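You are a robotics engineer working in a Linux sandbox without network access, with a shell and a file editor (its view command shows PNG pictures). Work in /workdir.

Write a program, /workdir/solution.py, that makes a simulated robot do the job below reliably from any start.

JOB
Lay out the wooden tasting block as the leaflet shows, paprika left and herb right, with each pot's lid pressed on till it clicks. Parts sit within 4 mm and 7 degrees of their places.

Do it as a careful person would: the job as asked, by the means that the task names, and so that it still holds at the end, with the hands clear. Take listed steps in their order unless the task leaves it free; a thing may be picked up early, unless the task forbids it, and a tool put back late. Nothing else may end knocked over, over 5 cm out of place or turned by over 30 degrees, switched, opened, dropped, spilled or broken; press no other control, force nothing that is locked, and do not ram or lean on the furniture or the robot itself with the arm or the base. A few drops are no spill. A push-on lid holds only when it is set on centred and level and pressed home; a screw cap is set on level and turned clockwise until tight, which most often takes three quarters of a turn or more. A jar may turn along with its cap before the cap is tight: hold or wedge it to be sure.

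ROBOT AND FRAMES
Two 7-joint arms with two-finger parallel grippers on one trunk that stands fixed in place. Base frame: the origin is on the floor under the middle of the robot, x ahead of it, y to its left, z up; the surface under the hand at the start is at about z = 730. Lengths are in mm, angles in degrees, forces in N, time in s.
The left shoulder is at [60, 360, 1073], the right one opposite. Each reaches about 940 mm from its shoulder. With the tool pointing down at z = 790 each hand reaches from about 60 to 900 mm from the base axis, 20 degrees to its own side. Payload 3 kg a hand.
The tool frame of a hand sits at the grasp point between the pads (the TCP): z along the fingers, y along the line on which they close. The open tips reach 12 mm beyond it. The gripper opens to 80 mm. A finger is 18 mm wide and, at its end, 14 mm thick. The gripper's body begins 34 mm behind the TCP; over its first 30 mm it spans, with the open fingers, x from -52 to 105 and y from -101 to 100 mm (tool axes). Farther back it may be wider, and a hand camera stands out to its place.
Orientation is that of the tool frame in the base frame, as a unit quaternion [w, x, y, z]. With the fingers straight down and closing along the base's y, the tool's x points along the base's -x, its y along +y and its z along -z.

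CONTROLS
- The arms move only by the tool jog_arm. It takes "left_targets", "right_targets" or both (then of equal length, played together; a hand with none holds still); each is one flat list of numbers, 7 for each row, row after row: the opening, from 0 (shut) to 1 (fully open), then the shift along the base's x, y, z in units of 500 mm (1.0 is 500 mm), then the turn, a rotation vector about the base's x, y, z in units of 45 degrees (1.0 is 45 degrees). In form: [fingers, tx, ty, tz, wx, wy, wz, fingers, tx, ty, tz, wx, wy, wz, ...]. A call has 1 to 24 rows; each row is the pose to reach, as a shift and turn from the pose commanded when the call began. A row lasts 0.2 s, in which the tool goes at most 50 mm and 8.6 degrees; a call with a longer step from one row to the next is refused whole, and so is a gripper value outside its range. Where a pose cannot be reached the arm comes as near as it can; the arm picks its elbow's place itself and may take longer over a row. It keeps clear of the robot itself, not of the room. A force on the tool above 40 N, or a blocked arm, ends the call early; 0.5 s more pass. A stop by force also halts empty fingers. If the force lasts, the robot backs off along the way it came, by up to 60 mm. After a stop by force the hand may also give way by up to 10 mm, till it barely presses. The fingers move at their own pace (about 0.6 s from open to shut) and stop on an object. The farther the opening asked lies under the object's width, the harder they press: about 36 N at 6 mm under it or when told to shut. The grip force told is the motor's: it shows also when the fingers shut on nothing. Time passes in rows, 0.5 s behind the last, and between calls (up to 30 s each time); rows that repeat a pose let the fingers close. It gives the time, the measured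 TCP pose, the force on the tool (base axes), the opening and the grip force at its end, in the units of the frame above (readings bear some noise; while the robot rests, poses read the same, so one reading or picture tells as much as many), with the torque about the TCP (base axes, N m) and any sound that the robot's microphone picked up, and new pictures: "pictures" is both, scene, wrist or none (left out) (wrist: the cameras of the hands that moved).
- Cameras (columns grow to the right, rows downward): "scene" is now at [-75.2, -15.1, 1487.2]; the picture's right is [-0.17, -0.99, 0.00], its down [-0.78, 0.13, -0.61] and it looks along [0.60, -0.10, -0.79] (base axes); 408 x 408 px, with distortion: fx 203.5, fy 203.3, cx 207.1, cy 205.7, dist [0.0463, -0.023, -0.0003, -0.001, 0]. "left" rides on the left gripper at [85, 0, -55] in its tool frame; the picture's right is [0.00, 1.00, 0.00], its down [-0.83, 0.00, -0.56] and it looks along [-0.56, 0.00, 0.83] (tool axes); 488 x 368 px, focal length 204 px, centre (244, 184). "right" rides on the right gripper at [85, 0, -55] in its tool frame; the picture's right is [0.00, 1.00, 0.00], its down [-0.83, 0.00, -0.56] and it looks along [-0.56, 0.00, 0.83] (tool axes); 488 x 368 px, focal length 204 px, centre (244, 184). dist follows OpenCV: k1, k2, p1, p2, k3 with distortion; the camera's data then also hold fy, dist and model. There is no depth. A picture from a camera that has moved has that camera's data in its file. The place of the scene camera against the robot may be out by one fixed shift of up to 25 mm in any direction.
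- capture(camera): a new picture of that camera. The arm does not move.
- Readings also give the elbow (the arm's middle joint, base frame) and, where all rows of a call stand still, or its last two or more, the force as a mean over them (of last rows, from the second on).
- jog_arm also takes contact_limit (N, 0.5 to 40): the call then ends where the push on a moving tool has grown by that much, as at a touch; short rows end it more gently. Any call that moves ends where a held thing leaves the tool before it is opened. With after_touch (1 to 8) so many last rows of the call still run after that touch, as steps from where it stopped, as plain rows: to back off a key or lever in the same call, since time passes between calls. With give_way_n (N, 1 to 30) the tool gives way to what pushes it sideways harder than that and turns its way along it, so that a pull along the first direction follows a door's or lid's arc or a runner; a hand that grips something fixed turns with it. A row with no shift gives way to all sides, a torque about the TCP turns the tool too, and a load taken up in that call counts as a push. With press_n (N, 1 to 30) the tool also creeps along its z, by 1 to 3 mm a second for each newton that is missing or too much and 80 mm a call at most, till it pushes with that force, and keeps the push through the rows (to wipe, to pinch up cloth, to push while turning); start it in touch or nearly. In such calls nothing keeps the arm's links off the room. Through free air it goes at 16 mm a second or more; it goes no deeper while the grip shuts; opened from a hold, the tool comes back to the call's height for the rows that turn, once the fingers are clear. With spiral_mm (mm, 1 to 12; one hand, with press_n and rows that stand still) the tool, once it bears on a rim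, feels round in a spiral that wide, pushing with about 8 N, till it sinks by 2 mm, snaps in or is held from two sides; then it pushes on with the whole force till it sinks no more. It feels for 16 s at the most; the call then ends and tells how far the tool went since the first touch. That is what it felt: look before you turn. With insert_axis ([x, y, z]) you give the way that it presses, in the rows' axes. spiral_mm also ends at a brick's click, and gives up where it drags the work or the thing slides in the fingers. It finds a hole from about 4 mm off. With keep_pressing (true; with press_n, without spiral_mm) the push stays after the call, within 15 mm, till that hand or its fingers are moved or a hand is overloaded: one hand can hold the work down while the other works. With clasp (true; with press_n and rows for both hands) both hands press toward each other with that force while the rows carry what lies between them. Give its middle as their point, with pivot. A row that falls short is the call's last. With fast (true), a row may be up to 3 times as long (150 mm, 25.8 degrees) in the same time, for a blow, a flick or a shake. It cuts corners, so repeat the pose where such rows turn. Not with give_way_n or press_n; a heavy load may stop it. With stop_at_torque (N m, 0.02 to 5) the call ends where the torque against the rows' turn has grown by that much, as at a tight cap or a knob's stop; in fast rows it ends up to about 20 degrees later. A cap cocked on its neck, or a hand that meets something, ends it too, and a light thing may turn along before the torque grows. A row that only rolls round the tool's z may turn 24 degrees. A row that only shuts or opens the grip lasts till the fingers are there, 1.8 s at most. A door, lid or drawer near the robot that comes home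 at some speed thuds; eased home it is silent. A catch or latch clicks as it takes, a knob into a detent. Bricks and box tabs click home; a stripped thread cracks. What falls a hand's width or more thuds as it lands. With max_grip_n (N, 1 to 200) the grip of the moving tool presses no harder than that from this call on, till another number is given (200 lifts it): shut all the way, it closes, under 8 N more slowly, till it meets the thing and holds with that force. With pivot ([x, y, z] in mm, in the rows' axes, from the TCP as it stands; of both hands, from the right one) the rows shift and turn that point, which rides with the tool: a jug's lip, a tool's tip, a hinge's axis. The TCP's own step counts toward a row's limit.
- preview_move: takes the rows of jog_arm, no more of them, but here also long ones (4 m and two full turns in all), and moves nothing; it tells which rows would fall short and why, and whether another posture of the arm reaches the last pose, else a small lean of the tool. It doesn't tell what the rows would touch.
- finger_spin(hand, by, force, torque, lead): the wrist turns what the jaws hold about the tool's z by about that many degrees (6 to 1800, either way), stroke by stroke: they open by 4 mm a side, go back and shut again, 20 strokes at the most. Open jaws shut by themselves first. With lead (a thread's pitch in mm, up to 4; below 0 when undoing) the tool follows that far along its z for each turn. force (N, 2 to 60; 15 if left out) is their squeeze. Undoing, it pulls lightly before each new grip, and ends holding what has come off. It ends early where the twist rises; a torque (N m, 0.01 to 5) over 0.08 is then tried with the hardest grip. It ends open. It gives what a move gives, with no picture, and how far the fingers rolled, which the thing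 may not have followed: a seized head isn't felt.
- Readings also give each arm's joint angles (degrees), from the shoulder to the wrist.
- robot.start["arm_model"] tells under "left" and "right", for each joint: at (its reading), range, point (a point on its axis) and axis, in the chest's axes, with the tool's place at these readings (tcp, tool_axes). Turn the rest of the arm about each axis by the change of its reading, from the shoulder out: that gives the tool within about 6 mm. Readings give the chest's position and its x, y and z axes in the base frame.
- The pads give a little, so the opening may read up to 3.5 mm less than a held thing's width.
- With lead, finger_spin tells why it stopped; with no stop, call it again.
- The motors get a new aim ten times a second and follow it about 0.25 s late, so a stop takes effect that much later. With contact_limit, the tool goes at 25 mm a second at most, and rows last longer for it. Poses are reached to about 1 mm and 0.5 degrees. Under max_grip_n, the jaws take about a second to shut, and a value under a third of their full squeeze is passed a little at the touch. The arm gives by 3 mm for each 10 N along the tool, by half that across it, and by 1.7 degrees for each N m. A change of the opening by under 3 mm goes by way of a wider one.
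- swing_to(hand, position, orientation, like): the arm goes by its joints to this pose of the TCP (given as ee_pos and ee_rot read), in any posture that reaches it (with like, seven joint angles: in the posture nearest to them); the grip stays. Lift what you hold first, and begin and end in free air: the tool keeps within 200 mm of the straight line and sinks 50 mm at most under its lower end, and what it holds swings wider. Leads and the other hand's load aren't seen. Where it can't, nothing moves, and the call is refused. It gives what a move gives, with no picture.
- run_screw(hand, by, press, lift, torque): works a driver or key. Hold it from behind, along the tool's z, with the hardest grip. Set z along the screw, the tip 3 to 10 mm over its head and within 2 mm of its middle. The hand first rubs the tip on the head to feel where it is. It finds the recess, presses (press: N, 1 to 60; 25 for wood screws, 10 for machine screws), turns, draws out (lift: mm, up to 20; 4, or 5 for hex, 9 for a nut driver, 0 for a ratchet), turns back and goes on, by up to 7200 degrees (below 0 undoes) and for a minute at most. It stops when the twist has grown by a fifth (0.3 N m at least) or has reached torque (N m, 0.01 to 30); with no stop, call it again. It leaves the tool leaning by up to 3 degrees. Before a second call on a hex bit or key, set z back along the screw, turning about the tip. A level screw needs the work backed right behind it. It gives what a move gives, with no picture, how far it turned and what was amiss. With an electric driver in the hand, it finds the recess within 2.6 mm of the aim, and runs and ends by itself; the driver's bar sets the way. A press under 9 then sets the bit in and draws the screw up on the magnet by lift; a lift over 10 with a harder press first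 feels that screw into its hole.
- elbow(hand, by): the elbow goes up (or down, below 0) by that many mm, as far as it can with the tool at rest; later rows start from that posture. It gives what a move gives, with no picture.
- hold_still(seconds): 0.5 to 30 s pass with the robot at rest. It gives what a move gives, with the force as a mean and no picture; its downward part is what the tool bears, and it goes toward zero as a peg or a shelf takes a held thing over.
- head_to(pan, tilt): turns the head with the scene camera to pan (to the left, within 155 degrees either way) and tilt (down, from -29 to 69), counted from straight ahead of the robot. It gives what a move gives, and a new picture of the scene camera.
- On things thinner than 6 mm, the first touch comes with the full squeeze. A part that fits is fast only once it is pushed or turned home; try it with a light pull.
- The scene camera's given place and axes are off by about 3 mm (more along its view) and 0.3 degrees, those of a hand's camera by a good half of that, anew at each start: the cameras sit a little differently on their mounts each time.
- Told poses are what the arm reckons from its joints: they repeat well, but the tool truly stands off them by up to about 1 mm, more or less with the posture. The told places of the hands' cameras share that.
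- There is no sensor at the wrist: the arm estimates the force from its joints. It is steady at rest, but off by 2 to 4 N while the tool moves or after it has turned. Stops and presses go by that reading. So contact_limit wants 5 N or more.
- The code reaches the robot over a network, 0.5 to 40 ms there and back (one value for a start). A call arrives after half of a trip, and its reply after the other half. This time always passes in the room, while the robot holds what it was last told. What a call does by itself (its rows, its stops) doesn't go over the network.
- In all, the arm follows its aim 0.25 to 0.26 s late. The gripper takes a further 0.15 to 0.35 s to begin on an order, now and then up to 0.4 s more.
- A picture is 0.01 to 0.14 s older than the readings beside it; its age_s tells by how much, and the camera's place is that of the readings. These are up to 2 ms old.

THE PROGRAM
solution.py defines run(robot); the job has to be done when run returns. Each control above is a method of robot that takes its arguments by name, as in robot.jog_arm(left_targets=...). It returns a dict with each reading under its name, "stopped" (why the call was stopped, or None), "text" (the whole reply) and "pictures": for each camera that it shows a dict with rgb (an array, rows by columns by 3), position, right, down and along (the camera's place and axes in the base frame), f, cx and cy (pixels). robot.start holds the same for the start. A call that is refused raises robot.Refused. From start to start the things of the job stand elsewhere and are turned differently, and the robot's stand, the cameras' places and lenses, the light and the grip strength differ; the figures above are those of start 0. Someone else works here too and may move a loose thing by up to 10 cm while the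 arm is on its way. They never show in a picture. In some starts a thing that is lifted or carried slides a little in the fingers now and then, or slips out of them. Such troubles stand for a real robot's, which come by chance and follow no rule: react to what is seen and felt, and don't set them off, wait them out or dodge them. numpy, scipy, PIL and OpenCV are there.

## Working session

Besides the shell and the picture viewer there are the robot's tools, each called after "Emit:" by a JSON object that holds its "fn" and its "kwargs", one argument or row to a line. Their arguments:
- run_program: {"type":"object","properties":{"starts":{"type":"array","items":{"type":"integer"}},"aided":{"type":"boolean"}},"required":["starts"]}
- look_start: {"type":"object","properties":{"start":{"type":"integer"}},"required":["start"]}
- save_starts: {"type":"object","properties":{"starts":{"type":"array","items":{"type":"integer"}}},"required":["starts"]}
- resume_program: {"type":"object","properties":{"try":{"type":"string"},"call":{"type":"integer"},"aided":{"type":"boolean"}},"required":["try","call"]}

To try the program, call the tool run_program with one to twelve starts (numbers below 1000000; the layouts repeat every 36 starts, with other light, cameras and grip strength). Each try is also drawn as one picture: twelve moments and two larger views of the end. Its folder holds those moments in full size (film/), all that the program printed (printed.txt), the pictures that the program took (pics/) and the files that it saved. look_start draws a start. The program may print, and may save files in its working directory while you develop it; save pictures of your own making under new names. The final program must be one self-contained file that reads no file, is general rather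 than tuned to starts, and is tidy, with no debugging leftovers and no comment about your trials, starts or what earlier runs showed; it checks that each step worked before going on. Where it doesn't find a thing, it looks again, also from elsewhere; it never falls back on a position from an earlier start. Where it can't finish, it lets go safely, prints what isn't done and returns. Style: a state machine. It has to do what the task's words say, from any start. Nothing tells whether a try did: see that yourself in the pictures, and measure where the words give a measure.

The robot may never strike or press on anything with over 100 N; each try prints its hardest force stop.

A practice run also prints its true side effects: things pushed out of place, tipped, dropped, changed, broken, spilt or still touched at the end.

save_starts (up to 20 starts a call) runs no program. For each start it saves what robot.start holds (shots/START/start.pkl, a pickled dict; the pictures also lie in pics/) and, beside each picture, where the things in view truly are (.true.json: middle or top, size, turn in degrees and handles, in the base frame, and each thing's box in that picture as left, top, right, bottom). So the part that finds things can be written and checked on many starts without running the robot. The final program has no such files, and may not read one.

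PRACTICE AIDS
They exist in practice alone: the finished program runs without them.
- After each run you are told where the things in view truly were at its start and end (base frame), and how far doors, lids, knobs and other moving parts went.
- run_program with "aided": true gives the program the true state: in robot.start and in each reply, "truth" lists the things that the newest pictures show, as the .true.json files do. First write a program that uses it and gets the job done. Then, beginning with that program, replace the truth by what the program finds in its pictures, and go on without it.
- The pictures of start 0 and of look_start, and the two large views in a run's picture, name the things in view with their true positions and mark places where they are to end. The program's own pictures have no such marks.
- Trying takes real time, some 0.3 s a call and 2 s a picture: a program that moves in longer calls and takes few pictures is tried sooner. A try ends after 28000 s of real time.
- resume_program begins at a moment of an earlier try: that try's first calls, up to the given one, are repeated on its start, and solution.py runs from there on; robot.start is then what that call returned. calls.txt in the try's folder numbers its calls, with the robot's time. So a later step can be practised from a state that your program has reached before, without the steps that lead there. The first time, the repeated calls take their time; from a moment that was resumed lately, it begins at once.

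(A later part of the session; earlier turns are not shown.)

Emit:
{"fn": "run_program", "kwargs": {
  "starts": [38,39,42,49,50,53,54,55,59,60,61,65],
  "aided": true
}}

```text
start 38: the program ran to its end; ended at 415 s after 304 calls; force stops 0; side effects: none; picture: runs/011_start38/film.png
truly, at the start (base frame, mm): tasting block middle [705.0, -110.0, 752.0], turned -90.0 degrees; paprika cracker middle [675.0, -293.0, 777.0], turned -90.0 degrees; paprika cracker middle [675.0, 179.0, 777.0], turned -90.0 degrees; paprika cracker middle [675.0, -349.0, 777.0], turned -90.0 degrees; paprika dip pot middle [861.0, 53.0, 759.0], turned 28.0 degrees; tasting spoon middle [657.0, 73.0, 785.0], turned -90.0 degrees; paprika sign middle [693.0, -394.0, 776.0], turned -90.0 degrees; herb cracker middle [675.0, 207.0, 777.0], turned -90.0 degrees; herb cracker middle [675.0, -321.0, 777.0], turned -90.0 degrees; herb cracker middle [675.0, 151.0, 777.0], turned -90.0 degrees; herb dip pot middle [798.0, -292.0, 759.0], turned 47.0 degrees; tasting spoon middle [657.0, -427.0, 785.0], turned -90.0 degrees; herb sign middle [693.0, 106.0, 776.0], turned -90.0 degrees; orange pot lid middle [868.0, -347.0, 746.0], turned 90.0 degrees; green pot lid middle [779.0, 199.0, 746.0], turned 50.0 degrees; slotted holder middle [675.0, 140.0, 750.0], turned -90.0 degrees
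truly, at the end (base frame, mm): tasting block middle [706.0, -110.0, 752.0], turned -90.0 degrees; paprika cracker middle [742.0, -89.0, 779.0], turned -90.0 degrees; paprika cracker middle [739.0, -35.0, 779.0], turned -90.0 degrees; paprika cracker middle [740.0, -63.0, 779.0], turned -90.0 degrees; paprika dip pot middle [669.0, -64.0, 765.0], turned 13.0 degrees; paprika sign middle [741.0, -2.0, 778.0], turned -90.0 degrees; herb cracker middle [740.0, -183.0, 779.0], turned -90.0 degrees; herb cracker middle [742.0, -131.0, 779.0], turned -90.0 degrees; herb cracker middle [741.0, -157.0, 779.0], turned -90.0 degrees; herb dip pot middle [669.0, -154.0, 765.0], turned -119.0 degrees; tasting spoon middle [667.0, -213.0, 787.0], turned -90.0 degrees; herb sign middle [741.0, -218.0, 778.0], turned -90.0 degrees; orange pot lid middle [669.0, -64.0, 783.0], turned 118.0 degrees; green pot lid middle [669.0, -154.0, 783.0], turned 50.0 degrees; slotted holder middle [675.0, -360.0, 750.0], turned -90.0 degrees; red cloth middle [739.0, -614.0, 735.0], its own corners [[874.0, -544.0, 731.0], [867.0, -689.0, 731.0], [617.0, -715.0, 731.0], [609.0, -578.0, 731.0]], 56% lying open
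e commanded pose is now the measured one 249.8
SPIRAL [0.8 1.1 0.2] 'stopped in row 2 (left hand): it sank and bears again, or is held from two sides; the commanded pose is now the measured one' ['the left tool went since the first touch: [-0.3, -0.5, -15.0]', 'stopped in row 2 (left hand): it sank and bears again, or is held from two sides; the commanded pose is now the measured one']; 
pot h r 0 t254; off -1.4 2.0 left 14.6;   STOPPED stopped in row 2 (right hand): it sank and bears again, or is held from two sides; the commanded pose is now the measured one 285.3
SPIRAL [-1.2  1.6 -0. ] 'stopped in row 2 (right hand): it sank and bears again, or is held from two sides; the commanded pose is now the measured one' ['the right tool went since the first touch: [0.0, 0.0, -14.5]', 'stopped in row 2 (right hand): it sank and bears again, or is held from two sides; the commanded pose is now the measured one'];   placed [1. 2. 0.] yaw -28.0 tilt 0 [746.0, 784.0]

lid p r 8 t290; off 1.6 -0.6 left 1.7;   HEARD snap 313.1
PRESS 0.2 [-7.9, -2.7, 19.4] None;   SETBACK the right hand fell short

lid h l 8 t319; off 1.1 1.7 left 5.6;   HEARD snap 348.0
  STOPPED stopped in row 2 (left hand): it sank and bears again, or is held from two sides; the commanded pose is now the measured one 348.0
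SPIRAL [ 1.1  1.2 -0.6] 'stopped in row 2 (left hand): it sank and bears again, or is held from two sides; the commanded pose is now the measured one' ['the left tool went since the first touch: [-0.7, 0.6, -5.7]', 'heard: snap', 'stopped in row 2 (left hand): it sank and bears again, or is held from two sides; the commanded pose is now the measured one'];   placed [-1.  2.  0.] yaw 140.0 tilt 0 [777.0, 789.0]

spo p r 0 t352;   BLOCK MOVED {'name': 'tasting block', 'centre': [706.0, -110.0, 752.0], 'size': [260.0, 150.0, 24.0], 'yaw': -90.0, 'tilt': 0, 'foot_top_z': [740.0, 764.0]}
off -2.3 2.5 left 17.8;   STOPPED stopped in row 2 (right hand): it sank and bears again, or is held from two sides; the commanded pose is now the measured one 383.2
SPIRAL [-4.6  0.9  0.1] 'stopped in row 2 (right hand): it sank and bears again, or is held from two sides; the commanded pose is now the measured one' ['the right tool went since the first touch: [-1.8, 2.6, -17.8]', 'stopped in row 2 (right hand): it sank and bears again, or is held from two sides; the commanded pose is now the measured one'];   placed [-3.  1.  0.] yaw 0.0 tilt 6 [745.0, 829.0]

spo h r 0 t387; off -1.0 -0.0 left -0.3;

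start 39: the program ran to its end; ended at 404 s after 289 calls; force stops 0; side effects: none; picture: runs/011_start39/film.png
truly, at the start (base frame, mm): tasting block middle [562.0, -146.0, 752.0], turned 17.0 degrees; paprika cracker middle [565.0, -329.0, 777.0], turned -90.0 degrees; paprika cracker middle [569.0, 143.0, 777.0], turned -90.0 degrees; paprika cracker middle [565.0, -385.0, 777.0], turned -90.0 degrees; paprika dip pot middle [743.0, 38.0, 759.0], turned -103.0 degrees; tasting spoon middle [550.0, 37.0, 785.0], turned -90.0 degrees; paprika sign middle [582.0, -430.0, 776.0], turned -90.0 degrees; herb cracker middle [569.0, 171.0, 777.0], turned -90.0 degrees; herb cracker middle [565.0, -357.0, 777.0], turned -90.0 degrees; herb cracker middle [569.0, 115.0, 777.0], turned -90.0 degrees; herb dip pot middle [662.0, -329.0, 759.0], turned -117.0 degrees; tasting spoon middle [546.0, -463.0, 785.0], turned -90.0 degrees; herb sign middle [586.0, 70.0, 776.0], turned -90.0 degrees; orange pot lid middle [776.0, -462.0, 746.0], turned -165.0 degrees; green pot lid middle [769.0, 158.0, 746.0], turned 97.0 degrees; slotted holder middle [569.0, 104.0, 750.0], turned -90.0 degrees
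truly, at the end (base frame, mm): tasting block middle [562.0, -146.0, 752.0], turned 17.0 degrees; paprika cracker middle [530.0, -118.0, 779.0], turned 17.0 degrees; paprika cracker middle [480.0, -134.0, 779.0], turned 17.0 degrees; paprika cracker middle [506.0, -127.0, 779.0], turned 17.0 degrees; paprika dip pot middle [531.0, -195.0, 765.0], turned -146.0 degrees; tasting spoon middle [672.0, -151.0, 787.0], turned 16.0 degrees; paprika sign middle [448.0, -145.0, 778.0], turned 17.0 degrees; herb cracker middle [573.0, -107.0, 779.0], turned 17.0 degrees; herb cracker middle [596.0, -97.0, 779.0], turned 17.0 degrees; herb cracker middle [623.0, -90.0, 779.0], turned 17.0 degrees; herb dip pot middle [616.0, -169.0, 765.0], turned -175.0 degrees; tasting spoon middle [473.0, -214.0, 787.0], turned 16.0 degrees; herb sign middle [654.0, -81.0, 778.0], turned 17.0 degrees; orange pot lid middle [531.0, -195.0, 783.0], turned -58.0 degrees; green pot lid middle [616.0, -169.0, 783.0], turned 53.0 degrees; slotted holder middle [565.0, -396.0, 750.0], turned -90.0 degrees
.9 left -0.6; 
cra h r 0 t120; off -2.2 2.5 left -0.6;   placed [-1.2  1.9 -0.5] yaw 0.0 tilt 0 [746.0, 813.0]

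cra h r 0 t143; off -0.2 -1.6 left 17.4;   STOPPED stopped in row 2 (right hand): it sank and bears again, or is held from two sides; the commanded pose is now the measured one 167.7
SPIRAL [ 0.1  1.8 -0.5] 'stopped in row 2 (right hand): it sank and bears again, or is held from two sides; the commanded pose is now the measured one' ['the right tool went since the first touch: [-1.0, 2.4, -17.8]', 'stopped in row 2 (right hand): it sank and bears again, or is held from two sides; the commanded pose is now the measured one']; 
sig p r 0 t172; off -0.9 0.8 left 18.5;   STOPPED stopped in row 2 (right hand): it sank and bears again, or is held from two sides; the commanded pose is now the measured one 196.0
SPIRAL [-1.  -1.1  0.3] 'stopped in row 2 (right hand): it sank and bears again, or is held from two sides; the commanded pose is now the measured one' ['the right tool went since the first touch: [0.0, -2.0, -18.0]', 'stopped in row 2 (right hand): it sank and bears again, or is held from two sides; the commanded pose is now the measured one']; 
sig h l 0 t201; off -1.9 -0.1 left -0.3; 
pot p l 0 t228; off -1.2 0.4 left 0.2; 
pot h r 0 t253; off -0.9 -2.0 left 0.1; 
lid p r 0 t285; off 1.5 -1.5 left 6.7;   HEARD snap 308.9
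  STOPPED stopped in row 2 (right hand): it sank and bears again, or is held from two sides; the commanded pose is now the measured one 308.9
SPIRAL [ 0.5 -0.6 -0.1] 'stopped in row 2 (right hand): it sank and bears again, or is held from two sides; the commanded pose is now the measured one' ['the right tool went since the first touch: [-0.9, -1.2, -6.0]', 'heard: snap', 'stopped in row 2 (right hand): it sank and bears again, or is held from two sides; the commanded pose is now the measured one']; 
lid h l 0 t313; off 1.6 -0.3 left 5.9;   HEARD snap 339.2
  STOPPED stopped in row 2 (left hand): it sank and bears again, or is held from two sides; the commanded pose is now the measured one 339.2
SPIRAL [ 0.2 -0.9 -0.2] 'stopped in row 2 (left hand): it sank and bears again, or is held from two sides; the commanded pose is now the measured one' ['the left tool went since the first touch: [-1.2, 1.5, -5.1]', 'heard: snap', 'stopped in row 2 (left hand): it sank and bears again, or is held from two sides; the commanded pose is now the measured one']; 
spo p r 0 t344; off -1.4 0.1 left 0.2; 
spo h r 0 t374; off -2.3 1.2 left 0.0;

start 42: the program ran to its end; ended at 414 s after 298 calls; force stops 0; side effects: none; picture: runs/011_start42/film.png
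truly, at the start (base frame, mm): tasting block middle [571.0, -116.0, 752.0], turned 170.0 degrees; paprika cracker middle [625.0, -343.0, 777.0], turned -90.0 degrees; paprika cracker middle [625.0, 129.0, 777.0], turned -90.0 degrees; paprika cracker middle [625.0, -399.0, 777.0], turned -90.0 degrees; paprika dip pot middle [772.0, -75.0, 759.0], turned -171.0 degrees; tasting spoon middle [607.0, 23.0, 785.0], turned -90.0 degrees; paprika sign middle [643.0, -444.0, 776.0], turned -90.0 degrees; herb cracker middle [625.0, 157.0, 777.0], turned -90.0 degrees; herb cracker middle [625.0, -371.0, 777.0], turned -90.0 degrees; herb cracker middle [625.0, 101.0, 777.0], turned -90.0 degrees; herb dip pot middle [774.0, -300.0, 759.0], turned 108.0 degrees; tasting spoon middle [607.0, -477.0, 785.0], turned -90.0 degrees; herb sign middle [643.0, 56.0, 776.0], turned -90.0 degrees; orange pot lid middle [819.0, -385.0, 746.0], turned 8.0 degrees; green pot lid middle [772.0, 37.0, 746.0], turned 177.0 degrees; slotted holder middle [625.0, -410.0, 750.0], turned -90.0 degrees
truly, at the end (base frame, mm): tasting block middle [571.0, -116.0, 752.0], turned 170.0 degrees; paprika cracker middle [589.0, -155.0, 779.0], turned 170.0 degrees; paprika cracker middle [615.0, -158.0, 779.0], turned 170.0 degrees; paprika cracker middle [641.0, -164.0, 779.0], turned 170.0 degrees; paprika dip pot middle [622.0, -87.0, 765.0], turned -121.0 degrees; tasting spoon middle [681.0, -97.0, 787.0], turned 170.0 degrees; paprika sign middle [671.0, -169.0, 778.0], turned 170.0 degrees; herb cracker middle [546.0, -148.0, 779.0], turned 170.0 degrees; herb cracker middle [495.0, -139.0, 779.0], turned 170.0 degrees; herb cracker middle [521.0, -142.0, 779.0], turned 170.0 degrees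; herb dip pot middle [534.0, -70.0, 765.0], turned -172.0 degrees; tasting spoon middle [475.0, -60.0, 787.0], turned 170.0 degrees; herb sign middle [319.0, -53.0, 732.0], turned 95.0 degrees; orange pot lid middle [622.0, -87.0, 783.0], turned 74.0 degrees; green pot lid middle [534.0, -70.0, 783.0], turned 122.0 degrees; slotted holder middle [625.0, -410.0, 750.0], turned -90.0 degrees
 it sank and bears again, or is held from two sides; the commanded pose is now the measured one'];   placed [ 2.3 -0.4  0.5] yaw 0.0 tilt 3 [746.0, 813.0]

cra p r 0 t75;   held err [-1.7 -0.8  0.2] yaw -0.0 tilt 0 op 2.3
off 0.0 1.7 left 17.5;   STOPPED stopped in row 2 (right hand): it sank and bears again, or is held from two sides; the commanded pose is now the measured one 103.3
SPIRAL [-0.3 -1.4 -0.5] 'stopped in row 2 (right hand): it sank and bears again, or is held from two sides; the commanded pose is now the measured one' ['the right tool went since the first touch: [-0.8, 2.2, -17.6]', 'stopped in row 2 (right hand): it sank and bears again, or is held from two sides; the commanded pose is now the measured one']; 
cra h l 0 t108; off 1.4 1.0 left -0.5; 
cra h l 0 t138; off 1.7 -0.5 left -0.8; 
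cra h r 0 t161;   held err [-2.  -2.5  0.9] yaw 0.1 tilt 0 op 2.3
off -1.6 -1.6 left -1.6; 
sig p r 0 t189;   held err [-1.8 -0.3  0.4] yaw -0.2 tilt 0 op 3.5
off -1.9 -0.0 left 0.0; 
sig h r 0 t217; off -0.7 0.3 left 11.6;   placed [151.1 -53.3 -46. ] yaw -75.0 tilt 90 [730.0, 734.0]

pot p r 0 t239; off 1.6 2.2 left 14.9;   STOPPED stopped in row 2 (right hand): it sank and bears again, or is held from two sides; the commanded pose is now the measured one 262.8
SPIRAL [-0.3 -0.9  0.1] 'stopped in row 2 (right hand): it sank and bears again, or is held from two sides; the commanded pose is now the measured one' ['the right tool went since the first touch: [0.6, -2.0, -14.8]', 'stopped in row 2 (right hand): it sank and bears again, or is held from two sides; the commanded pose is now the measured one']; 
pot h r 0 t267;   held err [-1.5  0.8  0.1] yaw 108.0 tilt 0 op 43.3
off 0.6 -1.6 left -0.2; 
lid p r 0 t293;   HEARD snap 312.7
off -1.8 -1.4 left -0.8; PRESS -0.8 [-5.5, -2.0, 20.4] None;   SETBACK the right hand fell short

lid h l 0 t321; off 0.6 0.7 left 6.0;   HEARD snap 350.2
  STOPPED stopped in row 2 (left hand): it sank and bears again, or is held from two sides; the commanded pose is now the measured one 350.2
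SPIRAL [-0.5  0.2  0.3] 'stopped in row 2 (left hand): it sank and bears again, or is held from two sides; the commanded pose is now the measured one' ['the left tool went since the first touch: [-1.0, 2.2, -5.5]', 'heard: snap', 'stopped in row 2 (left hand): it sank and bears again, or is held from two sides; the commanded pose is now the measured one']; 
spo p r 0 t355; off -0.9 1.8 left -0.2; 
spo h r 0 t383; off 0.3 -1.7 left -1.2;

start 49: the program ran to its end; ended at 449 s after 302 calls; force stops 0; side effects: none; picture: runs/011_start49/film.png
truly, at the start (base frame, mm): tasting block middle [564.0, -125.0, 752.0], turned 144.0 degrees; paprika cracker middle [576.0, -299.0, 777.0], turned -90.0 degrees; paprika cracker middle [576.0, 173.0, 777.0], turned -90.0 degrees; paprika cracker middle [576.0, -355.0, 777.0], turned -90.0 degrees; paprika dip pot middle [691.0, 153.0, 759.0], turned -168.0 degrees; tasting spoon middle [558.0, 67.0, 785.0], turned -90.0 degrees; paprika sign middle [594.0, -400.0, 776.0], turned -90.0 degrees; herb cracker middle [576.0, 201.0, 777.0], turned -90.0 degrees; herb cracker middle [576.0, -327.0, 777.0], turned -90.0 degrees; herb cracker middle [576.0, 145.0, 777.0], turned -90.0 degrees; herb dip pot middle [778.0, -274.0, 759.0], turned -133.0 degrees; tasting spoon middle [558.0, -433.0, 785.0], turned -90.0 degrees; herb sign middle [594.0, 100.0, 776.0], turned -90.0 degrees; orange pot lid middle [674.0, -435.0, 746.0], turned -22.0 degrees; green pot lid middle [799.0, 171.0, 746.0], turned -21.0 degrees; slotted holder middle [576.0, -366.0, 750.0], turned -90.0 degrees
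truly, at the end (base frame, mm): tasting block middle [563.0, -125.0, 752.0], turned 145.0 degrees; paprika cracker middle [603.0, -198.0, 779.0], turned 145.0 degrees; paprika cracker middle [560.0, -167.0, 779.0], turned 145.0 degrees; paprika cracker middle [581.0, -182.0, 779.0], turned 145.0 degrees; paprika dip pot middle [622.0, -119.0, 765.0], turned -113.0 degrees; tasting spoon middle [669.0, -154.0, 787.0], turned 145.0 degrees; paprika sign middle [631.0, -216.0, 778.0], turned 145.0 degrees; herb cracker middle [523.0, -142.0, 779.0], turned 144.0 degrees; herb cracker middle [483.0, -110.0, 779.0], turned 146.0 degrees; herb cracker middle [503.0, -127.0, 779.0], turned 145.0 degrees; herb dip pot middle [547.0, -68.0, 765.0], turned -79.0 degrees; tasting spoon middle [500.0, -34.0, 787.0], turned 145.0 degrees; herb sign middle [454.0, -90.0, 778.0], turned 145.0 degrees; orange pot lid middle [622.0, -119.0, 783.0], turned 48.0 degrees; green pot lid middle [547.0, -68.0, 783.0], turned -117.0 degrees; slotted holder middle [576.0, -366.0, 750.0], turned -90.0 degrees
held from two sides; the commanded pose is now the measured one']; 
cra p r -8 t79; off -0.4 1.2 left -0.5; 
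cra h l 0 t105; off 1.2 0.9 left -0.5; 
cra h l 0 t133; off 0.6 0.2 left -0.5; 
cra h r -16 t157; off -1.4 -0.4 left 17.3; SPIRAL [ 0.3  0.1 -1.4] None ['the right tool went since the first touch: [-2.0, 1.0, -0.8]']; 
sig p r 0 t204;   BLOCK MOVED {'name': 'tasting block', 'centre': [563.0, -125.0, 752.0], 'size': [260.0, 150.0, 24.0], 'yaw': 145.0, 'tilt': 0, 'foot_top_z': [740.0, 764.0]}
off -1.8 -0.9 left 16.3;   STOPPED stopped in row 2 (right hand): it sank and bears again, or is held from two sides; the commanded pose is now the measured one 236.3
SPIRAL [-0.   0.7 -0.6] 'stopped in row 2 (right hand): it sank and bears again, or is held from two sides; the commanded pose is now the measured one' ['the right tool went since the first touch: [-3.7, -1.6, -0.5]', 'stopped in row 2 (right hand): it sank and bears again, or is held from two sides; the commanded pose is now the measured one']; 
sig h r 0 t240; off 1.8 -2.2 left 0.2; 
pot p l 0 t265;   held err [ 0.7 -1.4  0.3] yaw -152.9 tilt 0 op 43.2
off 2.5 -1.1 left 16.3;   STOPPED stopped in row 2 (left hand): it sank and bears again, or is held from two sides; the commanded pose is now the measured one 291.9
SPIRAL [1.4 1.5 0.1] 'stopped in row 2 (left hand): it sank and bears again, or is held from two sides; the commanded pose is now the measured one' ['the left tool went since the first touch: [-2.4, 1.1, -16.5]', 'stopped in row 2 (left hand): it sank and bears again, or is held from two sides; the commanded pose is now the measured one']; 
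pot h r 0 t296;   held err [-0.2  1.  -4.2] yaw -133.9 tilt 0 op 43.2
off -1.3 1.8 left 4.1; 
lid p r 0 t328; off -0.6 1.0 left 0.9;   HEARD snap 348.3
PRESS -0.5 [-6.1, -1.6, 20.1] None;   SETBACK the right hand fell short

lid h l 0 t354; off 1.5 0.4 left 6.8;   HEARD snap 384.2
  STOPPED stopped in row 2 (left hand): it sank and bears again, or is held from two sides; the commanded pose is now the measured one 384.2
SPIRAL [-0.7 -1.1 -0.6] 'stopped in row 2 (left hand): it sank and bears again, or is held from two sides; the commanded pose is now the measured one' ['the left tool went since the first touch: [-1.3, 2.9, -7.1]', 'heard: snap', 'stopped in row 2 (left hand): it sank and bears again, or is held from two sides; the commanded pose is now the measured one']; 
spo p r 0 t389; off 0.4 0.9 left -0.1; 
spo h r 0 t418; off -1.4 -0.4 left 0.2;

start 50: the program ran to its end; ended at 433 s after 296 calls; force stops 0; side effects: none; picture: runs/011_start50/film.png
truly, at the start (base frame, mm): tasting block middle [718.0, -84.0, 752.0], turned -175.0 degrees; paprika cracker middle [675.0, -293.0, 777.0], turned -90.0 degrees; paprika cracker middle [675.0, 179.0, 777.0], turned -90.0 degrees; paprika cracker middle [675.0, -349.0, 777.0], turned -90.0 degrees; paprika dip pot middle [883.0, 48.0, 759.0], turned -62.0 degrees; tasting spoon middle [657.0, 73.0, 785.0], turned -90.0 degrees; paprika sign middle [693.0, -394.0, 776.0], turned -90.0 degrees; herb cracker middle [675.0, 207.0, 777.0], turned -90.0 degrees; herb cracker middle [675.0, -321.0, 777.0], turned -90.0 degrees; herb cracker middle [675.0, 151.0, 777.0], turned -90.0 degrees; herb dip pot middle [800.0, -350.0, 759.0], turned -23.0 degrees; tasting spoon middle [657.0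, -427.0, 785.0], turned -90.0 degrees; herb sign middle [693.0, 106.0, 776.0], turned -90.0 degrees; orange pot lid middle [821.0, -459.0, 746.0], turned -113.0 degrees; green pot lid middle [808.0, 203.0, 746.0], turned 39.0 degrees; slotted holder middle [675.0, 140.0, 750.0], turned -90.0 degrees
truly, at the end (base frame, mm): tasting block middle [718.0, -84.0, 752.0], turned -175.0 degrees; paprika cracker middle [743.0, -115.0, 779.0], turned -175.0 degrees; paprika cracker middle [796.0, -114.0, 779.0], turned -175.0 degrees; paprika cracker middle [768.0, -114.0, 779.0], turned -175.0 degrees; paprika dip pot middle [889.0, 58.0, 759.0], turned -63.0 degrees; tasting spoon middle [818.0, -36.0, 787.0], turned -175.0 degrees; paprika sign middle [828.0, -110.0, 778.0], turned -175.0 degrees; herb cracker middle [673.0, -122.0, 779.0], turned -175.0 degrees; herb cracker middle [699.0, -105.0, 788.0], turned -176.0 degrees; herb cracker middle [648.0, -124.0, 779.0], turned -175.0 degrees; herb dip pot middle [670.0, -50.0, 765.0], turned 72.0 degrees; herb sign middle [614.0, -128.0, 778.0], turned -175.0 degrees; orange pot lid middle [762.0, -40.0, 767.0], turned -36.0 degrees; green pot lid middle [670.0, -50.0, 783.0], turned -15.0 degrees; slotted holder middle [675.0, -360.0, 750.0], turned -90.0 degrees; red cloth middle [740.0, -614.0, 735.0], its own corners [[875.0, -543.0, 731.0], [868.0, -689.0, 731.0], [617.0, -714.0, 731.0], [610.0, -578.0, 731.0]], 56% lying open

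cra p r 0 t17; off -0.2 -2.3 left -0.5;   placed [-0.2 -1.9 -0.5] yaw 0.0 tilt 0 [746.0, 813.0]

cra p r 0 t41;   held err [ 0.2  0.3 -3.2] yaw 0.2 tilt 0 op 2.5
off 1.3 0.1 left 3.4; 
cra p r -8 t65; off -0.5 1.9 left -0.4; 
cra h r 0 t92; off 0.1 2.2 left 17.2; SPIRAL [-0.9  0.  10. ] None ['the right tool went since the first touch: [0.0, 2.4, -7.1]'];   placed [ -1.2 -15.7   8.5] yaw 0.0 tilt 53 [746.0, 829.0]
  SETBACK the right hand fell short

cra h l 0 t134;   held err [ 0.6  0.5 -4.7] yaw 0.0 tilt 0 op 2.2
off -2.5 0.9 left 22.7;   STOPPED stopped in row 2 (left hand): it sank and bears again, or is held from two sides; the commanded pose is now the measured one 165.7
SPIRAL [ 0.2 -1.   4.3] 'stopped in row 2 (left hand): it sank and bears again, or is held from two sides; the commanded pose is now the measured one' ['the left tool went since the first touch: [-3.2, 1.8, -18.3]', 'stopped in row 2 (left hand): it sank and bears again, or is held from two sides; the commanded pose is now the measured one'];   placed [ 2.1 -1.2 -0.5] yaw 0.0 tilt 5 [746.0, 813.0]

cra h l 0 t170; off -0.1 -1.8 left -0.5; 
sig p r 8 t192; off 1.2 0.4 left 0.2; 
sig h l 0 t223; off -0.1 -0.2 left -0.2; 
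pot p l -40 t254;   STOPPED stopped in row 7 (left hand): the held thing left the tool; the commanded pose is now the measured one 274.1
  SETBACK the left hand was stopped: stopped in row 7 (left hand): the held thing left the tool; the commanded pose is now the measured one

pot h r 0 t276; off 0.5 1.4 left 0.2; 
lid p r 0 t309; off 0.6 -0.7 left -3.0; PRESS -14.2 [-4.6, -2.2, 18.5] None;   SETBACK the right hand fell short

lid h l 0 t339; off 1.7 0.6 left 5.1;   HEARD snap 368.6
  STOPPED stopped in row 2 (left hand): it sank and bears again, or is held from two sides; the commanded pose is now the measured one 368.6
SPIRAL [ 0.6 -0.7 -1.4] 'stopped in row 2 (left hand): it sank and bears again, or is held from two sides; the commanded pose is now the measured one' ['the left tool went since the first touch: [-1.1, 1.0, -6.1]', 'heard: snap', 'stopped in row 2 (left hand): it sank and bears again, or is held from two sides; the commanded pose is now the measured one']; 
spo p r 16 t373; off 1.7 0.1 left 0.0; 
spo h r 0 t403; off 0.1 0.2 left 0.0;

start 53: the program ran to its end; ended at 416 s after 295 calls; force stops 0; side effects: none; picture: runs/011_start53/film.png
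truly, at the start (base frame, mm): tasting block middle [723.0, -134.0, 752.0], turned 83.0 degrees; paprika cracker middle [619.0, -307.0, 777.0], turned -90.0 degrees; paprika cracker middle [621.0, 165.0, 777.0], turned -90.0 degrees; paprika cracker middle [619.0, -363.0, 777.0], turned -90.0 degrees; paprika dip pot middle [779.0, 76.0, 759.0], turned -46.0 degrees; tasting spoon middle [603.0, 60.0, 785.0], turned -90.0 degrees; paprika sign middle [637.0, -408.0, 776.0], turned -90.0 degrees; herb cracker middle [621.0, 193.0, 777.0], turned -90.0 degrees; herb cracker middle [619.0, -335.0, 777.0], turned -90.0 degrees; herb cracker middle [621.0, 137.0, 777.0], turned -90.0 degrees; herb dip pot middle [748.0, -393.0, 759.0], turned 28.0 degrees; tasting spoon middle [601.0, -440.0, 785.0], turned -90.0 degrees; herb sign middle [639.0, 92.0, 776.0], turned -90.0 degrees; orange pot lid middle [829.0, -440.0, 746.0], turned 30.0 degrees; green pot lid middle [798.0, 160.0, 746.0], turned -32.0 degrees; slotted holder middle [619.0, -374.0, 750.0], turned -90.0 degrees
truly, at the end (base frame, mm): tasting block middle [723.0, -134.0, 752.0], turned 83.0 degrees; paprika cracker middle [685.0, -151.0, 779.0], turned 83.0 degrees; paprika cracker middle [679.0, -204.0, 779.0], turned 83.0 degrees; paprika cracker middle [684.0, -177.0, 779.0], turned 83.0 degrees; tasting spoon middle [774.0, -36.0, 787.0], turned 82.0 degrees; paprika sign middle [675.0, -236.0, 778.0], turned 83.0 degrees; herb cracker middle [690.0, -107.0, 779.0], turned 83.0 degrees; herb cracker middle [696.0, -84.0, 780.0], turned 83.0 degrees; herb dip pot middle [767.0, -95.0, 765.0], turned 36.0 degrees; tasting spoon middle [748.0, -243.0, 787.0], turned 83.0 degrees; herb sign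 middle [703.0, -22.0, 778.0], turned 83.0 degrees; orange pot lid middle [756.0, -182.0, 783.0], turned 23.0 degrees; green pot lid middle [794.0, 128.0, 746.0], turned -67.0 degrees; slotted holder middle [619.0, -374.0, 750.0], turned -90.0 degrees; red cloth middle [690.0, -614.0, 735.0], its own corners [[825.0, -543.0, 731.0], [818.0, -689.0, 731.0], [567.0, -714.0, 731.0], [560.0, -578.0, 731.0]], 56% lying open; cream cloth middle [707.0, 400.0, 739.0], its own corners [[584.0, 305.0, 731.0], [591.0, 456.0, 731.0], [829.0, 501.0, 731.0], [828.0, 340.0, 731.0]], 43% lying open
d from two sides; the commanded pose is now the measured one 118.8
SPIRAL [ 1.1  0.5 -0.7] 'stopped in row 2 (left hand): it sank and bears again, or is held from two sides; the commanded pose is now the measured one' ['the left tool went since the first touch: [1.4, -0.5, -17.9]', 'stopped in row 2 (left hand): it sank and bears again, or is held from two sides; the commanded pose is now the measured one']; 
cra h r 0 t123; off -0.5 -2.4 left -0.6;   placed [-1.7 -2.1  0.5] yaw 0.0 tilt 3 [746.0, 813.0]

cra h r 0 t154; off 1.0 0.4 left -0.1; 
sig p r 0 t177; off -2.3 2.2 left 17.9;   STOPPED stopped in row 2 (right hand): it sank and bears again, or is held from two sides; the commanded pose is now the measured one 199.9
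SPIRAL [ 1.   0.6 -0.2] 'stopped in row 2 (right hand): it sank and bears again, or is held from two sides; the commanded pose is now the measured one' ['the right tool went since the first touch: [2.0, 3.5, -18.0]', 'stopped in row 2 (right hand): it sank and bears again, or is held from two sides; the commanded pose is now the measured one']; 
sig h l 0 t204; off -1.9 -1.1 left 18.0;   STOPPED stopped in row 2 (left hand): it sank and bears again, or is held from two sides; the commanded pose is now the measured one 234.8
SPIRAL [ 1.2 -1.6  0. ] 'stopped in row 2 (left hand): it sank and bears again, or is held from two sides; the commanded pose is now the measured one' ['the left tool went since the first touch: [1.3, 4.2, -17.9]', 'stopped in row 2 (left hand): it sank and bears again, or is held from two sides; the commanded pose is now the measured one']; 
pot p r 24 t239; off 0.3 -0.5 left 0.1; 
pot h r 0 t276; off 2.2 -1.7 left 15.3;   STOPPED stopped in row 2 (right hand): it sank and bears again, or is held from two sides; the commanded pose is now the measured one 298.3
SPIRAL [ 0.7 -1.3  0.1] 'stopped in row 2 (right hand): it sank and bears again, or is held from two sides; the commanded pose is now the measured one' ['the right tool went since the first touch: [-1.0, -0.5, -15.0]', 'stopped in row 2 (right hand): it sank and bears again, or is held from two sides; the commanded pose is now the measured one']; 
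lid p r 0 t303; off -1.0 1.2 left 1.4;   HEARD snap 324.1
PRESS -0.2 [-9.2, -2.9, 19.8] None;   SETBACK the right hand fell short

lid h l -16 t331;   SETBACK swing_to was refused: it found no way there; nothing moved
  HEARD thud 352.8

spo p r 0 t353; off -1.8 -0.3 left 0.0; 
spo h r -8 t385; off -1.5 0.3 left 0.2;

start 54: the program ran to its end; ended at 446 s after 311 calls; force stops 0; side effects: none; picture: runs/011_start54/film.png
truly, at the start (base frame, mm): tasting block middle [657.0, -40.0, 752.0], turned 178.0 degrees; paprika cracker middle [614.0, -286.0, 777.0], turned -90.0 degrees; paprika cracker middle [617.0, 186.0, 777.0], turned -90.0 degrees; paprika cracker middle [614.0, -342.0, 777.0], turned -90.0 degrees; paprika dip pot middle [835.0, 159.0, 759.0], turned 50.0 degrees; tasting spoon middle [598.0, 80.0, 785.0], turned -90.0 degrees; paprika sign middle [631.0, -387.0, 776.0], turned -90.0 degrees; herb cracker middle [617.0, 214.0, 777.0], turned -90.0 degrees; herb cracker middle [614.0, -314.0, 777.0], turned -90.0 degrees; herb cracker middle [616.0, 158.0, 777.0], turned -90.0 degrees; herb dip pot middle [769.0, -188.0, 759.0], turned -132.0 degrees; tasting spoon middle [595.0, -420.0, 785.0], turned -90.0 degrees; herb sign middle [634.0, 113.0, 776.0], turned -90.0 degrees; orange pot lid middle [756.0, -385.0, 746.0], turned -108.0 degrees; green pot lid middle [742.0, 186.0, 746.0], turned -90.0 degrees; slotted holder middle [616.0, 147.0, 750.0], turned -90.0 degrees
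truly, at the end (base frame, mm): tasting block middle [652.0, -38.0, 752.0], turned 178.0 degrees; paprika cracker middle [726.0, -74.0, 779.0], turned 178.0 degrees; paprika cracker middle [673.0, -73.0, 779.0], turned 179.0 degrees; paprika cracker middle [699.0, -76.0, 779.0], turned 180.0 degrees; paprika dip pot middle [698.0, -2.0, 765.0], turned -29.0 degrees; tasting spoon middle [757.0, -2.0, 787.0], turned 178.0 degrees; paprika sign middle [759.0, -77.0, 778.0], turned 179.0 degrees; herb cracker middle [630.0, -71.0, 779.0], turned 179.0 degrees; herb cracker middle [577.0, -71.0, 779.0], turned 180.0 degrees; herb cracker middle [603.0, -73.0, 779.0], turned 179.0 degrees; herb dip pot middle [609.0, 2.0, 765.0], turned -13.0 degrees; herb sign middle [543.0, -70.0, 778.0], turned 178.0 degrees; orange pot lid middle [698.0, -2.0, 783.0], turned -36.0 degrees; green pot lid middle [609.0, 2.0, 783.0], turned 174.0 degrees; slotted holder middle [614.0, -353.0, 750.0], turned -90.0 degrees; red cloth middle [689.0, -614.0, 735.0], its own corners [[824.0, -544.0, 731.0], [817.0, -689.0, 731.0], [567.0, -715.0, 731.0], [559.0, -578.0, 731.0]], 56% lying open
ank and bears again, or is held from two sides; the commanded pose is now the measured one' ['the right tool went since the first touch: [2.4, -3.6, -18.0]', 'stopped in row 2 (right hand): it sank and bears again, or is held from two sides; the commanded pose is now the measured one'];   placed [-0.4  2.2  0. ] yaw 0.0 tilt 0 [746.0, 810.0]

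sig h r 0 t219;   BLOCK MOVED {'name': 'tasting block', 'centre': [657.0, -40.0, 752.0], 'size': [260.0, 150.0, 24.0], 'yaw': 178.0, 'tilt': 0, 'foot_top_z': [740.0, 764.0]}
  held err [-1.6  1.3 -0.1] yaw -0.2 tilt 0 op 3.6
off -0.2 1.9 left 18.2;   STOPPED stopped in row 2 (right hand): it sank and bears again, or is held from two sides; the commanded pose is now the measured one 240.5
SPIRAL [-1.2  0.3  0.4] 'stopped in row 2 (right hand): it sank and bears again, or is held from two sides; the commanded pose is now the measured one' ['the right tool went since the first touch: [1.3, 0.6, -17.9]', 'stopped in row 2 (right hand): it sank and bears again, or is held from two sides; the commanded pose is now the measured one']; 
pot p l 8 t245; off 0.4 1.2 left 14.5; SPIRAL [-1.1 -7.1 -0.1] None ['the left tool went since the first touch: [-8.0, 2.3, 0.0]'];   SETBACK the left hand fell short

pot h r 0 t292;   BLOCK MOVED {'name': 'tasting block', 'centre': [651.0, -38.0, 752.0], 'size': [260.0, 150.0, 24.0], 'yaw': 178.0, 'tilt': 0, 'foot_top_z': [740.0, 764.0]}
off -2.4 -2.4 left 15.4;   STOPPED stopped in row 2 (right hand): it sank and bears again, or is held from two sides; the commanded pose is now the measured one 320.6
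SPIRAL [-2.2 -0.8  0.2] 'stopped in row 2 (right hand): it sank and bears again, or is held from two sides; the commanded pose is now the measured one' ['the right tool went since the first touch: [-0.6, -0.1, -15.2]', 'stopped in row 2 (right hand): it sank and bears again, or is held from two sides; the commanded pose is now the measured one'];   placed [-1.7  1.5  0. ] yaw 168.0 tilt 0 [746.0, 784.0]

lid p r 0 t325; off -1.7 0.7 left 0.9;   HEARD snap 345.9
PRESS -0.4 [-8.3, -4.4, 19.9] None;   SETBACK the right hand fell short

lid h l 0 t352;   BLOCK MOVED {'name': 'tasting block', 'centre': [652.0, -38.0, 752.0], 'size': [260.0, 150.0, 24.0], 'yaw': 178.0, 'tilt': 0, 'foot_top_z': [740.0, 764.0]}
off 0.5 0.4 left 0.8;   HEARD snap 379.8
PRESS -0.2 [-5.8, 1.8, 20.4] None;   SETBACK the left hand fell short

spo p r 0 t385; off -0.3 -1.0 left -0.1; 
spo h r 0 t414; off 2.0 -0.3 left -0.3;

start 55: the program crashed; ended at 12 s after 7 calls; force stops 1, the hardest at 40 N; side effects: none; picture: runs/011_start55/film.png
truly, at the start (base frame, mm): tasting block middle [645.0, -212.0, 752.0], turned -112.0 degrees; paprika cracker middle [675.0, -393.0, 777.0], turned -90.0 degrees; paprika cracker middle [675.0, 79.0, 777.0], turned -90.0 degrees; paprika cracker middle [675.0, -449.0, 777.0], turned -90.0 degrees; paprika dip pot middle [812.0, -111.0, 759.0], turned 8.0 degrees; tasting spoon middle [657.0, -27.0, 785.0], turned -90.0 degrees; paprika sign middle [693.0, -494.0, 776.0], turned -90.0 degrees; herb cracker middle [675.0, 107.0, 777.0], turned -90.0 degrees; herb cracker middle [675.0, -421.0, 777.0], turned -90.0 degrees; herb cracker middle [675.0, 51.0, 777.0], turned -90.0 degrees; herb dip pot middle [833.0, -417.0, 759.0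], turned 59.0 degrees; tasting spoon middle [657.0, -527.0, 785.0], turned -90.0 degrees; herb sign middle [693.0, 6.0, 776.0], turned -90.0 degrees; orange pot lid middle [791.0, -553.0, 746.0], turned 7.0 degrees; green pot lid middle [841.0, 65.0, 746.0], turned 150.0 degrees; slotted holder middle [675.0, 40.0, 750.0], turned -90.0 degrees
truly, at the end (base frame, mm): tasting block middle [645.0, -212.0, 752.0], turned -112.0 degrees; paprika cracker middle [675.0, -393.0, 777.0], turned -90.0 degrees; paprika cracker middle [675.0, 79.0, 777.0], turned -90.0 degrees; paprika cracker middle [675.0, -449.0, 777.0], turned -90.0 degrees; paprika dip pot middle [812.0, -111.0, 759.0], turned 8.0 degrees; tasting spoon middle [657.0, -27.0, 785.0], turned -90.0 degrees; paprika sign middle [693.0, -494.0, 776.0], turned -90.0 degrees; herb cracker middle [675.0, 107.0, 777.0], turned -90.0 degrees; herb cracker middle [675.0, -421.0, 777.0], turned -90.0 degrees; herb cracker middle [675.0, 51.0, 777.0], turned -90.0 degrees; herb dip pot middle [833.0, -417.0, 759.0], turned 59.0 degrees; tasting spoon middle [657.0, -527.0, 785.0], turned -90.0 degrees; herb sign middle [693.0, 6.0, 776.0], turned -90.0 degrees; orange pot lid middle [791.0, -553.0, 746.0], turned 7.0 degrees; green pot lid middle [841.0, 65.0, 746.0], turned 150.0 degrees; spice jar middle [419.0, -673.0, 1340.0], turned 168.0 degrees
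  STOPPED stopped (right hand): the force on the tool passed its limit at 40 N (the readings are from after the stop); the commanded pose is now the measured one 11.5
Traceback (most recent call last):
  File "solution.py", line 531, in run
    try: job(Proxy(robot))
         ~~~^^^^^^^^^^^^^^
  File "solution.py", line 538, in job
    R.unfold()
    ~~~~~~~~^^
  File "solution.py", line 364, in unfold
    self.swing(np.array([15.0 if self.name == "right" else 0.0, 12, 0, 104, 0, 64, 15]))
    ~~~~~~~~~~^^^^^^^^^^^^^^^^^^^^^^^^^^^^^^^^^^^^^^^^^^^^^^^^^^^^^^^^^^^^^^^^^^^^^^^^^^
  File "solution.py", line 360, in swing
    raise Setback(f"the {self.name} arm was stopped: {reply['stopped']}")
<run_path>.Setback: the right arm was stopped: stopped (right hand): the force on the tool passed its limit at 40 N (the readings are from after the stop); the commanded pose is now the measured one

start 59: the program ran to its end; ended at 386 s after 285 calls; force stops 0; side effects: none; picture: runs/011_start59/film.png
truly, at the start (base frame, mm): tasting block middle [558.0, -124.0, 752.0], turned -18.0 degrees; paprika cracker middle [573.0, -328.0, 777.0], turned -89.0 degrees; paprika cracker middle [567.0, 144.0, 777.0], turned -89.0 degrees; paprika cracker middle [574.0, -384.0, 777.0], turned -89.0 degrees; paprika dip pot middle [733.0, 87.0, 759.0], turned 73.0 degrees; tasting spoon middle [551.0, 37.0, 785.0], turned -89.0 degrees; paprika sign middle [592.0, -429.0, 776.0], turned -89.0 degrees; herb cracker middle [567.0, 172.0, 777.0], turned -89.0 degrees; herb cracker middle [573.0, -356.0, 777.0], turned -89.0 degrees; herb cracker middle [568.0, 116.0, 777.0], turned -89.0 degrees; herb dip pot middle [755.0, -355.0, 759.0], turned -15.0 degrees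; tasting spoon middle [557.0, -463.0, 785.0], turned -89.0 degrees; herb sign middle [586.0, 71.0, 776.0], turned -89.0 degrees; orange pot lid middle [694.0, -497.0, 746.0], turned -163.0 degrees; green pot lid middle [762.0, 188.0, 746.0], turned 83.0 degrees; slotted holder middle [574.0, -395.0, 750.0], turned -89.0 degrees
truly, at the end (base frame, mm): tasting block middle [557.0, -124.0, 752.0], turned -18.0 degrees; paprika cracker middle [548.0, -82.0, 779.0], turned -18.0 degrees; paprika cracker middle [498.0, -69.0, 779.0], turned -18.0 degrees; paprika cracker middle [575.0, -385.0, 777.0], turned -89.0 degrees; paprika dip pot middle [504.0, -146.0, 765.0], turned -19.0 degrees; tasting spoon middle [404.0, -176.0, 734.0], turned -105.0 degrees; paprika sign middle [464.0, -58.0, 778.0], turned -18.0 degrees; herb cracker middle [590.0, -96.0, 779.0], turned -18.0 degrees; herb cracker middle [614.0, -104.0, 779.0], turned -17.0 degrees; herb cracker middle [639.0, -114.0, 779.0], turned -18.0 degrees; herb dip pot middle [754.0, -353.0, 759.0], turned -10.0 degrees; tasting spoon middle [644.0, -192.0, 787.0], turned -18.0 degrees; herb sign middle [670.0, -122.0, 778.0], turned -18.0 degrees; orange pot lid middle [504.0, -146.0, 783.0], turned -91.0 degrees; green pot lid middle [586.0, -174.0, 770.0], turned 8.0 degrees; slotted holder middle [574.0, -395.0, 750.0], turned -89.0 degrees

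cra p r 0 t16; off -0.3 1.5 left -0.5; 
cra p r 0 t37;   STOPPED stopped (right hand): the held thing left the tool; the commanded pose is now the measured one 48.0
  SETBACK the right arm was stopped: stopped (right hand): the held thing left the tool; the commanded pose is now the measured one

cra p r 0 t49; off 0.0 -0.8 left -0.6; 
cra h r 0 t73; off 0.3 2.0 left -0.2; 
cra h r 0 t96;   held err [-0.   0.1 -2.8] yaw 0.2 tilt 0 op 2.3
off -0.6 2.4 left 19.6; SPIRAL [1.6 0.8 2.6] None ['the right tool went since the first touch: [1.7, -2.1, -0.2]'];   SETBACK the right hand fell short

cra h r 0 t136; off 0.2 -1.9 left -0.3; 
sig p r 0 t159; off -1.3 -2.2 left 0.1; 
sig h l 0 t183; off -2.1 1.9 left -0.9; 
pot p l 0 t211; off -0.8 0.5 left 0.3; 
pot h r 0 t236;   HEARD thud 254.3
  STOPPED stopped in row 7 (right hand): the held thing left the tool; the commanded pose is now the measured one 254.3
  SETBACK the right hand was stopped: stopped in row 7 (right hand): the held thing left the tool; the commanded pose is now the measured one

lid p r 0 t256; off 1.7 0.7 left 1.5;   HEARD snap 276.4
PRESS 0.0 [-5.3, -2.6, 19.0] None;   SETBACK the right hand fell short

lid h l 0 t282; off -1.1 -1.6 left -3.0; PRESS -13.6 [-5.3, 6.0, 20.2] None;   SETBACK the left hand fell short

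spo p l 0 t314; off -1.9 -2.4 left 17.8; SPIRAL [ 3.1 -2.2 16.7] None ['the left tool went since the first touch: [4.0, -1.4, -1.0]'];   placed [-26.4 -59.  -53. ] yaw -87.0 tilt 93 [728.0, 741.0]
  SETBACK the left hand fell short

spo h r 0 t354;   BLOCK MOVED {'name': 'tasting block', 'centre': [557.0, -124.0, 752.0], 'size': [260.0, 150.0, 24.0], 'yaw': -18.0, 'tilt': 0, 'foot_top_z': [740.0, 764.0]}
off 0.2 -0.1 left 0.1;

start 60: the program ran to its end; ended at 399 s after 289 calls; force stops 0; side effects: none; picture: runs/011_start60/film.png
truly, at the start (base frame, mm): tasting block middle [555.0, -155.0, 752.0], turned 5.0 degrees; paprika cracker middle [625.0, -343.0, 777.0], turned -90.0 degrees; paprika cracker middle [625.0, 129.0, 777.0], turned -90.0 degrees; paprika cracker middle [625.0, -399.0, 777.0], turned -90.0 degrees; paprika dip pot middle [742.0, -60.0, 759.0], turned -64.0 degrees; tasting spoon middle [607.0, 23.0, 785.0], turned -90.0 degrees; paprika sign middle [643.0, -444.0, 776.0], turned -90.0 degrees; herb cracker middle [625.0, 157.0, 777.0], turned -90.0 degrees; herb cracker middle [625.0, -371.0, 777.0], turned -90.0 degrees; herb cracker middle [625.0, 101.0, 777.0], turned -90.0 degrees; herb dip pot middle [715.0, -339.0, 759.0], turned -13.0 degrees; tasting spoon middle [607.0, -477.0, 785.0], turned -90.0 degrees; herb sign middle [643.0, 56.0, 776.0], turned -90.0 degrees; orange pot lid middle [805.0, -389.0, 746.0], turned -152.0 degrees; green pot lid middle [737.0, 79.0, 746.0], turned 85.0 degrees; slotted holder middle [625.0, 90.0, 750.0], turned -90.0 degrees
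truly, at the end (base frame, mm): tasting block middle [555.0, -155.0, 752.0], turned 5.0 degrees; paprika cracker middle [531.0, -121.0, 779.0], turned 5.0 degrees; paprika cracker middle [480.0, -126.0, 779.0], turned 5.0 degrees; paprika cracker middle [507.0, -125.0, 779.0], turned 5.0 degrees; paprika dip pot middle [515.0, -197.0, 765.0], turned -131.0 degrees; tasting spoon middle [662.0, -184.0, 787.0], turned 5.0 degrees; herb cracker middle [575.0, -119.0, 779.0], turned 5.0 degrees; herb cracker middle [601.0, -117.0, 779.0], turned 5.0 degrees; herb cracker middle [626.0, -113.0, 779.0], turned 5.0 degrees; herb dip pot middle [602.0, -188.0, 765.0], turned -79.0 degrees; tasting spoon middle [455.0, -202.0, 787.0], turned 1.0 degrees; herb sign middle [659.0, -110.0, 778.0], turned 5.0 degrees; orange pot lid middle [515.0, -197.0, 783.0], turned -72.0 degrees; green pot lid middle [602.0, -188.0, 783.0], turned 46.0 degrees; slotted holder middle [625.0, -410.0, 750.0], turned -90.0 degrees; red cloth middle [690.0, -664.0, 735.0], its own corners [[825.0, -593.0, 731.0], [818.0, -739.0, 731.0], [567.0, -764.0, 731.0], [560.0, -628.0, 731.0]], 56% lying open
 1.1 -2.2 left 3.1; 
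cra h r 0 t136;   held err [-0.1  0.1 -5.3] yaw 0.3 tilt 0 op 2.1
off 1.3 0.3 left 23.0;   STOPPED stopped in row 2 (right hand): it sank and bears again, or is held from two sides; the commanded pose is now the measured one 159.6
SPIRAL [0.6 0.3 5. ] 'stopped in row 2 (right hand): it sank and bears again, or is held from two sides; the commanded pose is now the measured one' ['the right tool went since the first touch: [-1.2, -0.1, -18.0]', 'stopped in row 2 (right hand): it sank and bears again, or is held from two sides; the commanded pose is now the measured one']; 
sig p r 0 t164; off -0.8 -0.2 left -2.9; 
sig h l 0 t189; off -0.0 -2.1 left 18.2;   STOPPED stopped in row 2 (left hand): it sank and bears again, or is held from two sides; the commanded pose is now the measured one 217.6
SPIRAL [0.1 0.8 0.2] 'stopped in row 2 (left hand): it sank and bears again, or is held from two sides; the commanded pose is now the measured one' ['the left tool went since the first touch: [0.4, 3.0, -17.8]', 'stopped in row 2 (left hand): it sank and bears again, or is held from two sides; the commanded pose is now the measured one']; 
pot p r 0 t222;   held err [-0.4  0.7 -4.4] yaw -46.0 tilt 0 op 43.0
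off -1.6 1.6 left 4.1; 
pot h r 0 t255; off -2.1 -1.6 left 0.2; 
lid p r 0 t281; off -0.5 -1.7 left 4.9;   HEARD snap 303.9
  STOPPED stopped in row 2 (right hand): it sank and bears again, or is held from two sides; the commanded pose is now the measured one 303.9
SPIRAL [ 0.1 -1.8  0. ] 'stopped in row 2 (right hand): it sank and bears again, or is held from two sides; the commanded pose is now the measured one' ['the right tool went since the first touch: [-0.5, 0.3, -0.7]', 'heard: snap', 'stopped in row 2 (right hand): it sank and bears again, or is held from two sides; the commanded pose is now the measured one']; 
lid h l 0 t308; off 1.0 1.1 left 6.8;   HEARD snap 336.7
  STOPPED stopped in row 2 (left hand): it sank and bears again, or is held from two sides; the commanded pose is now the measured one 336.7
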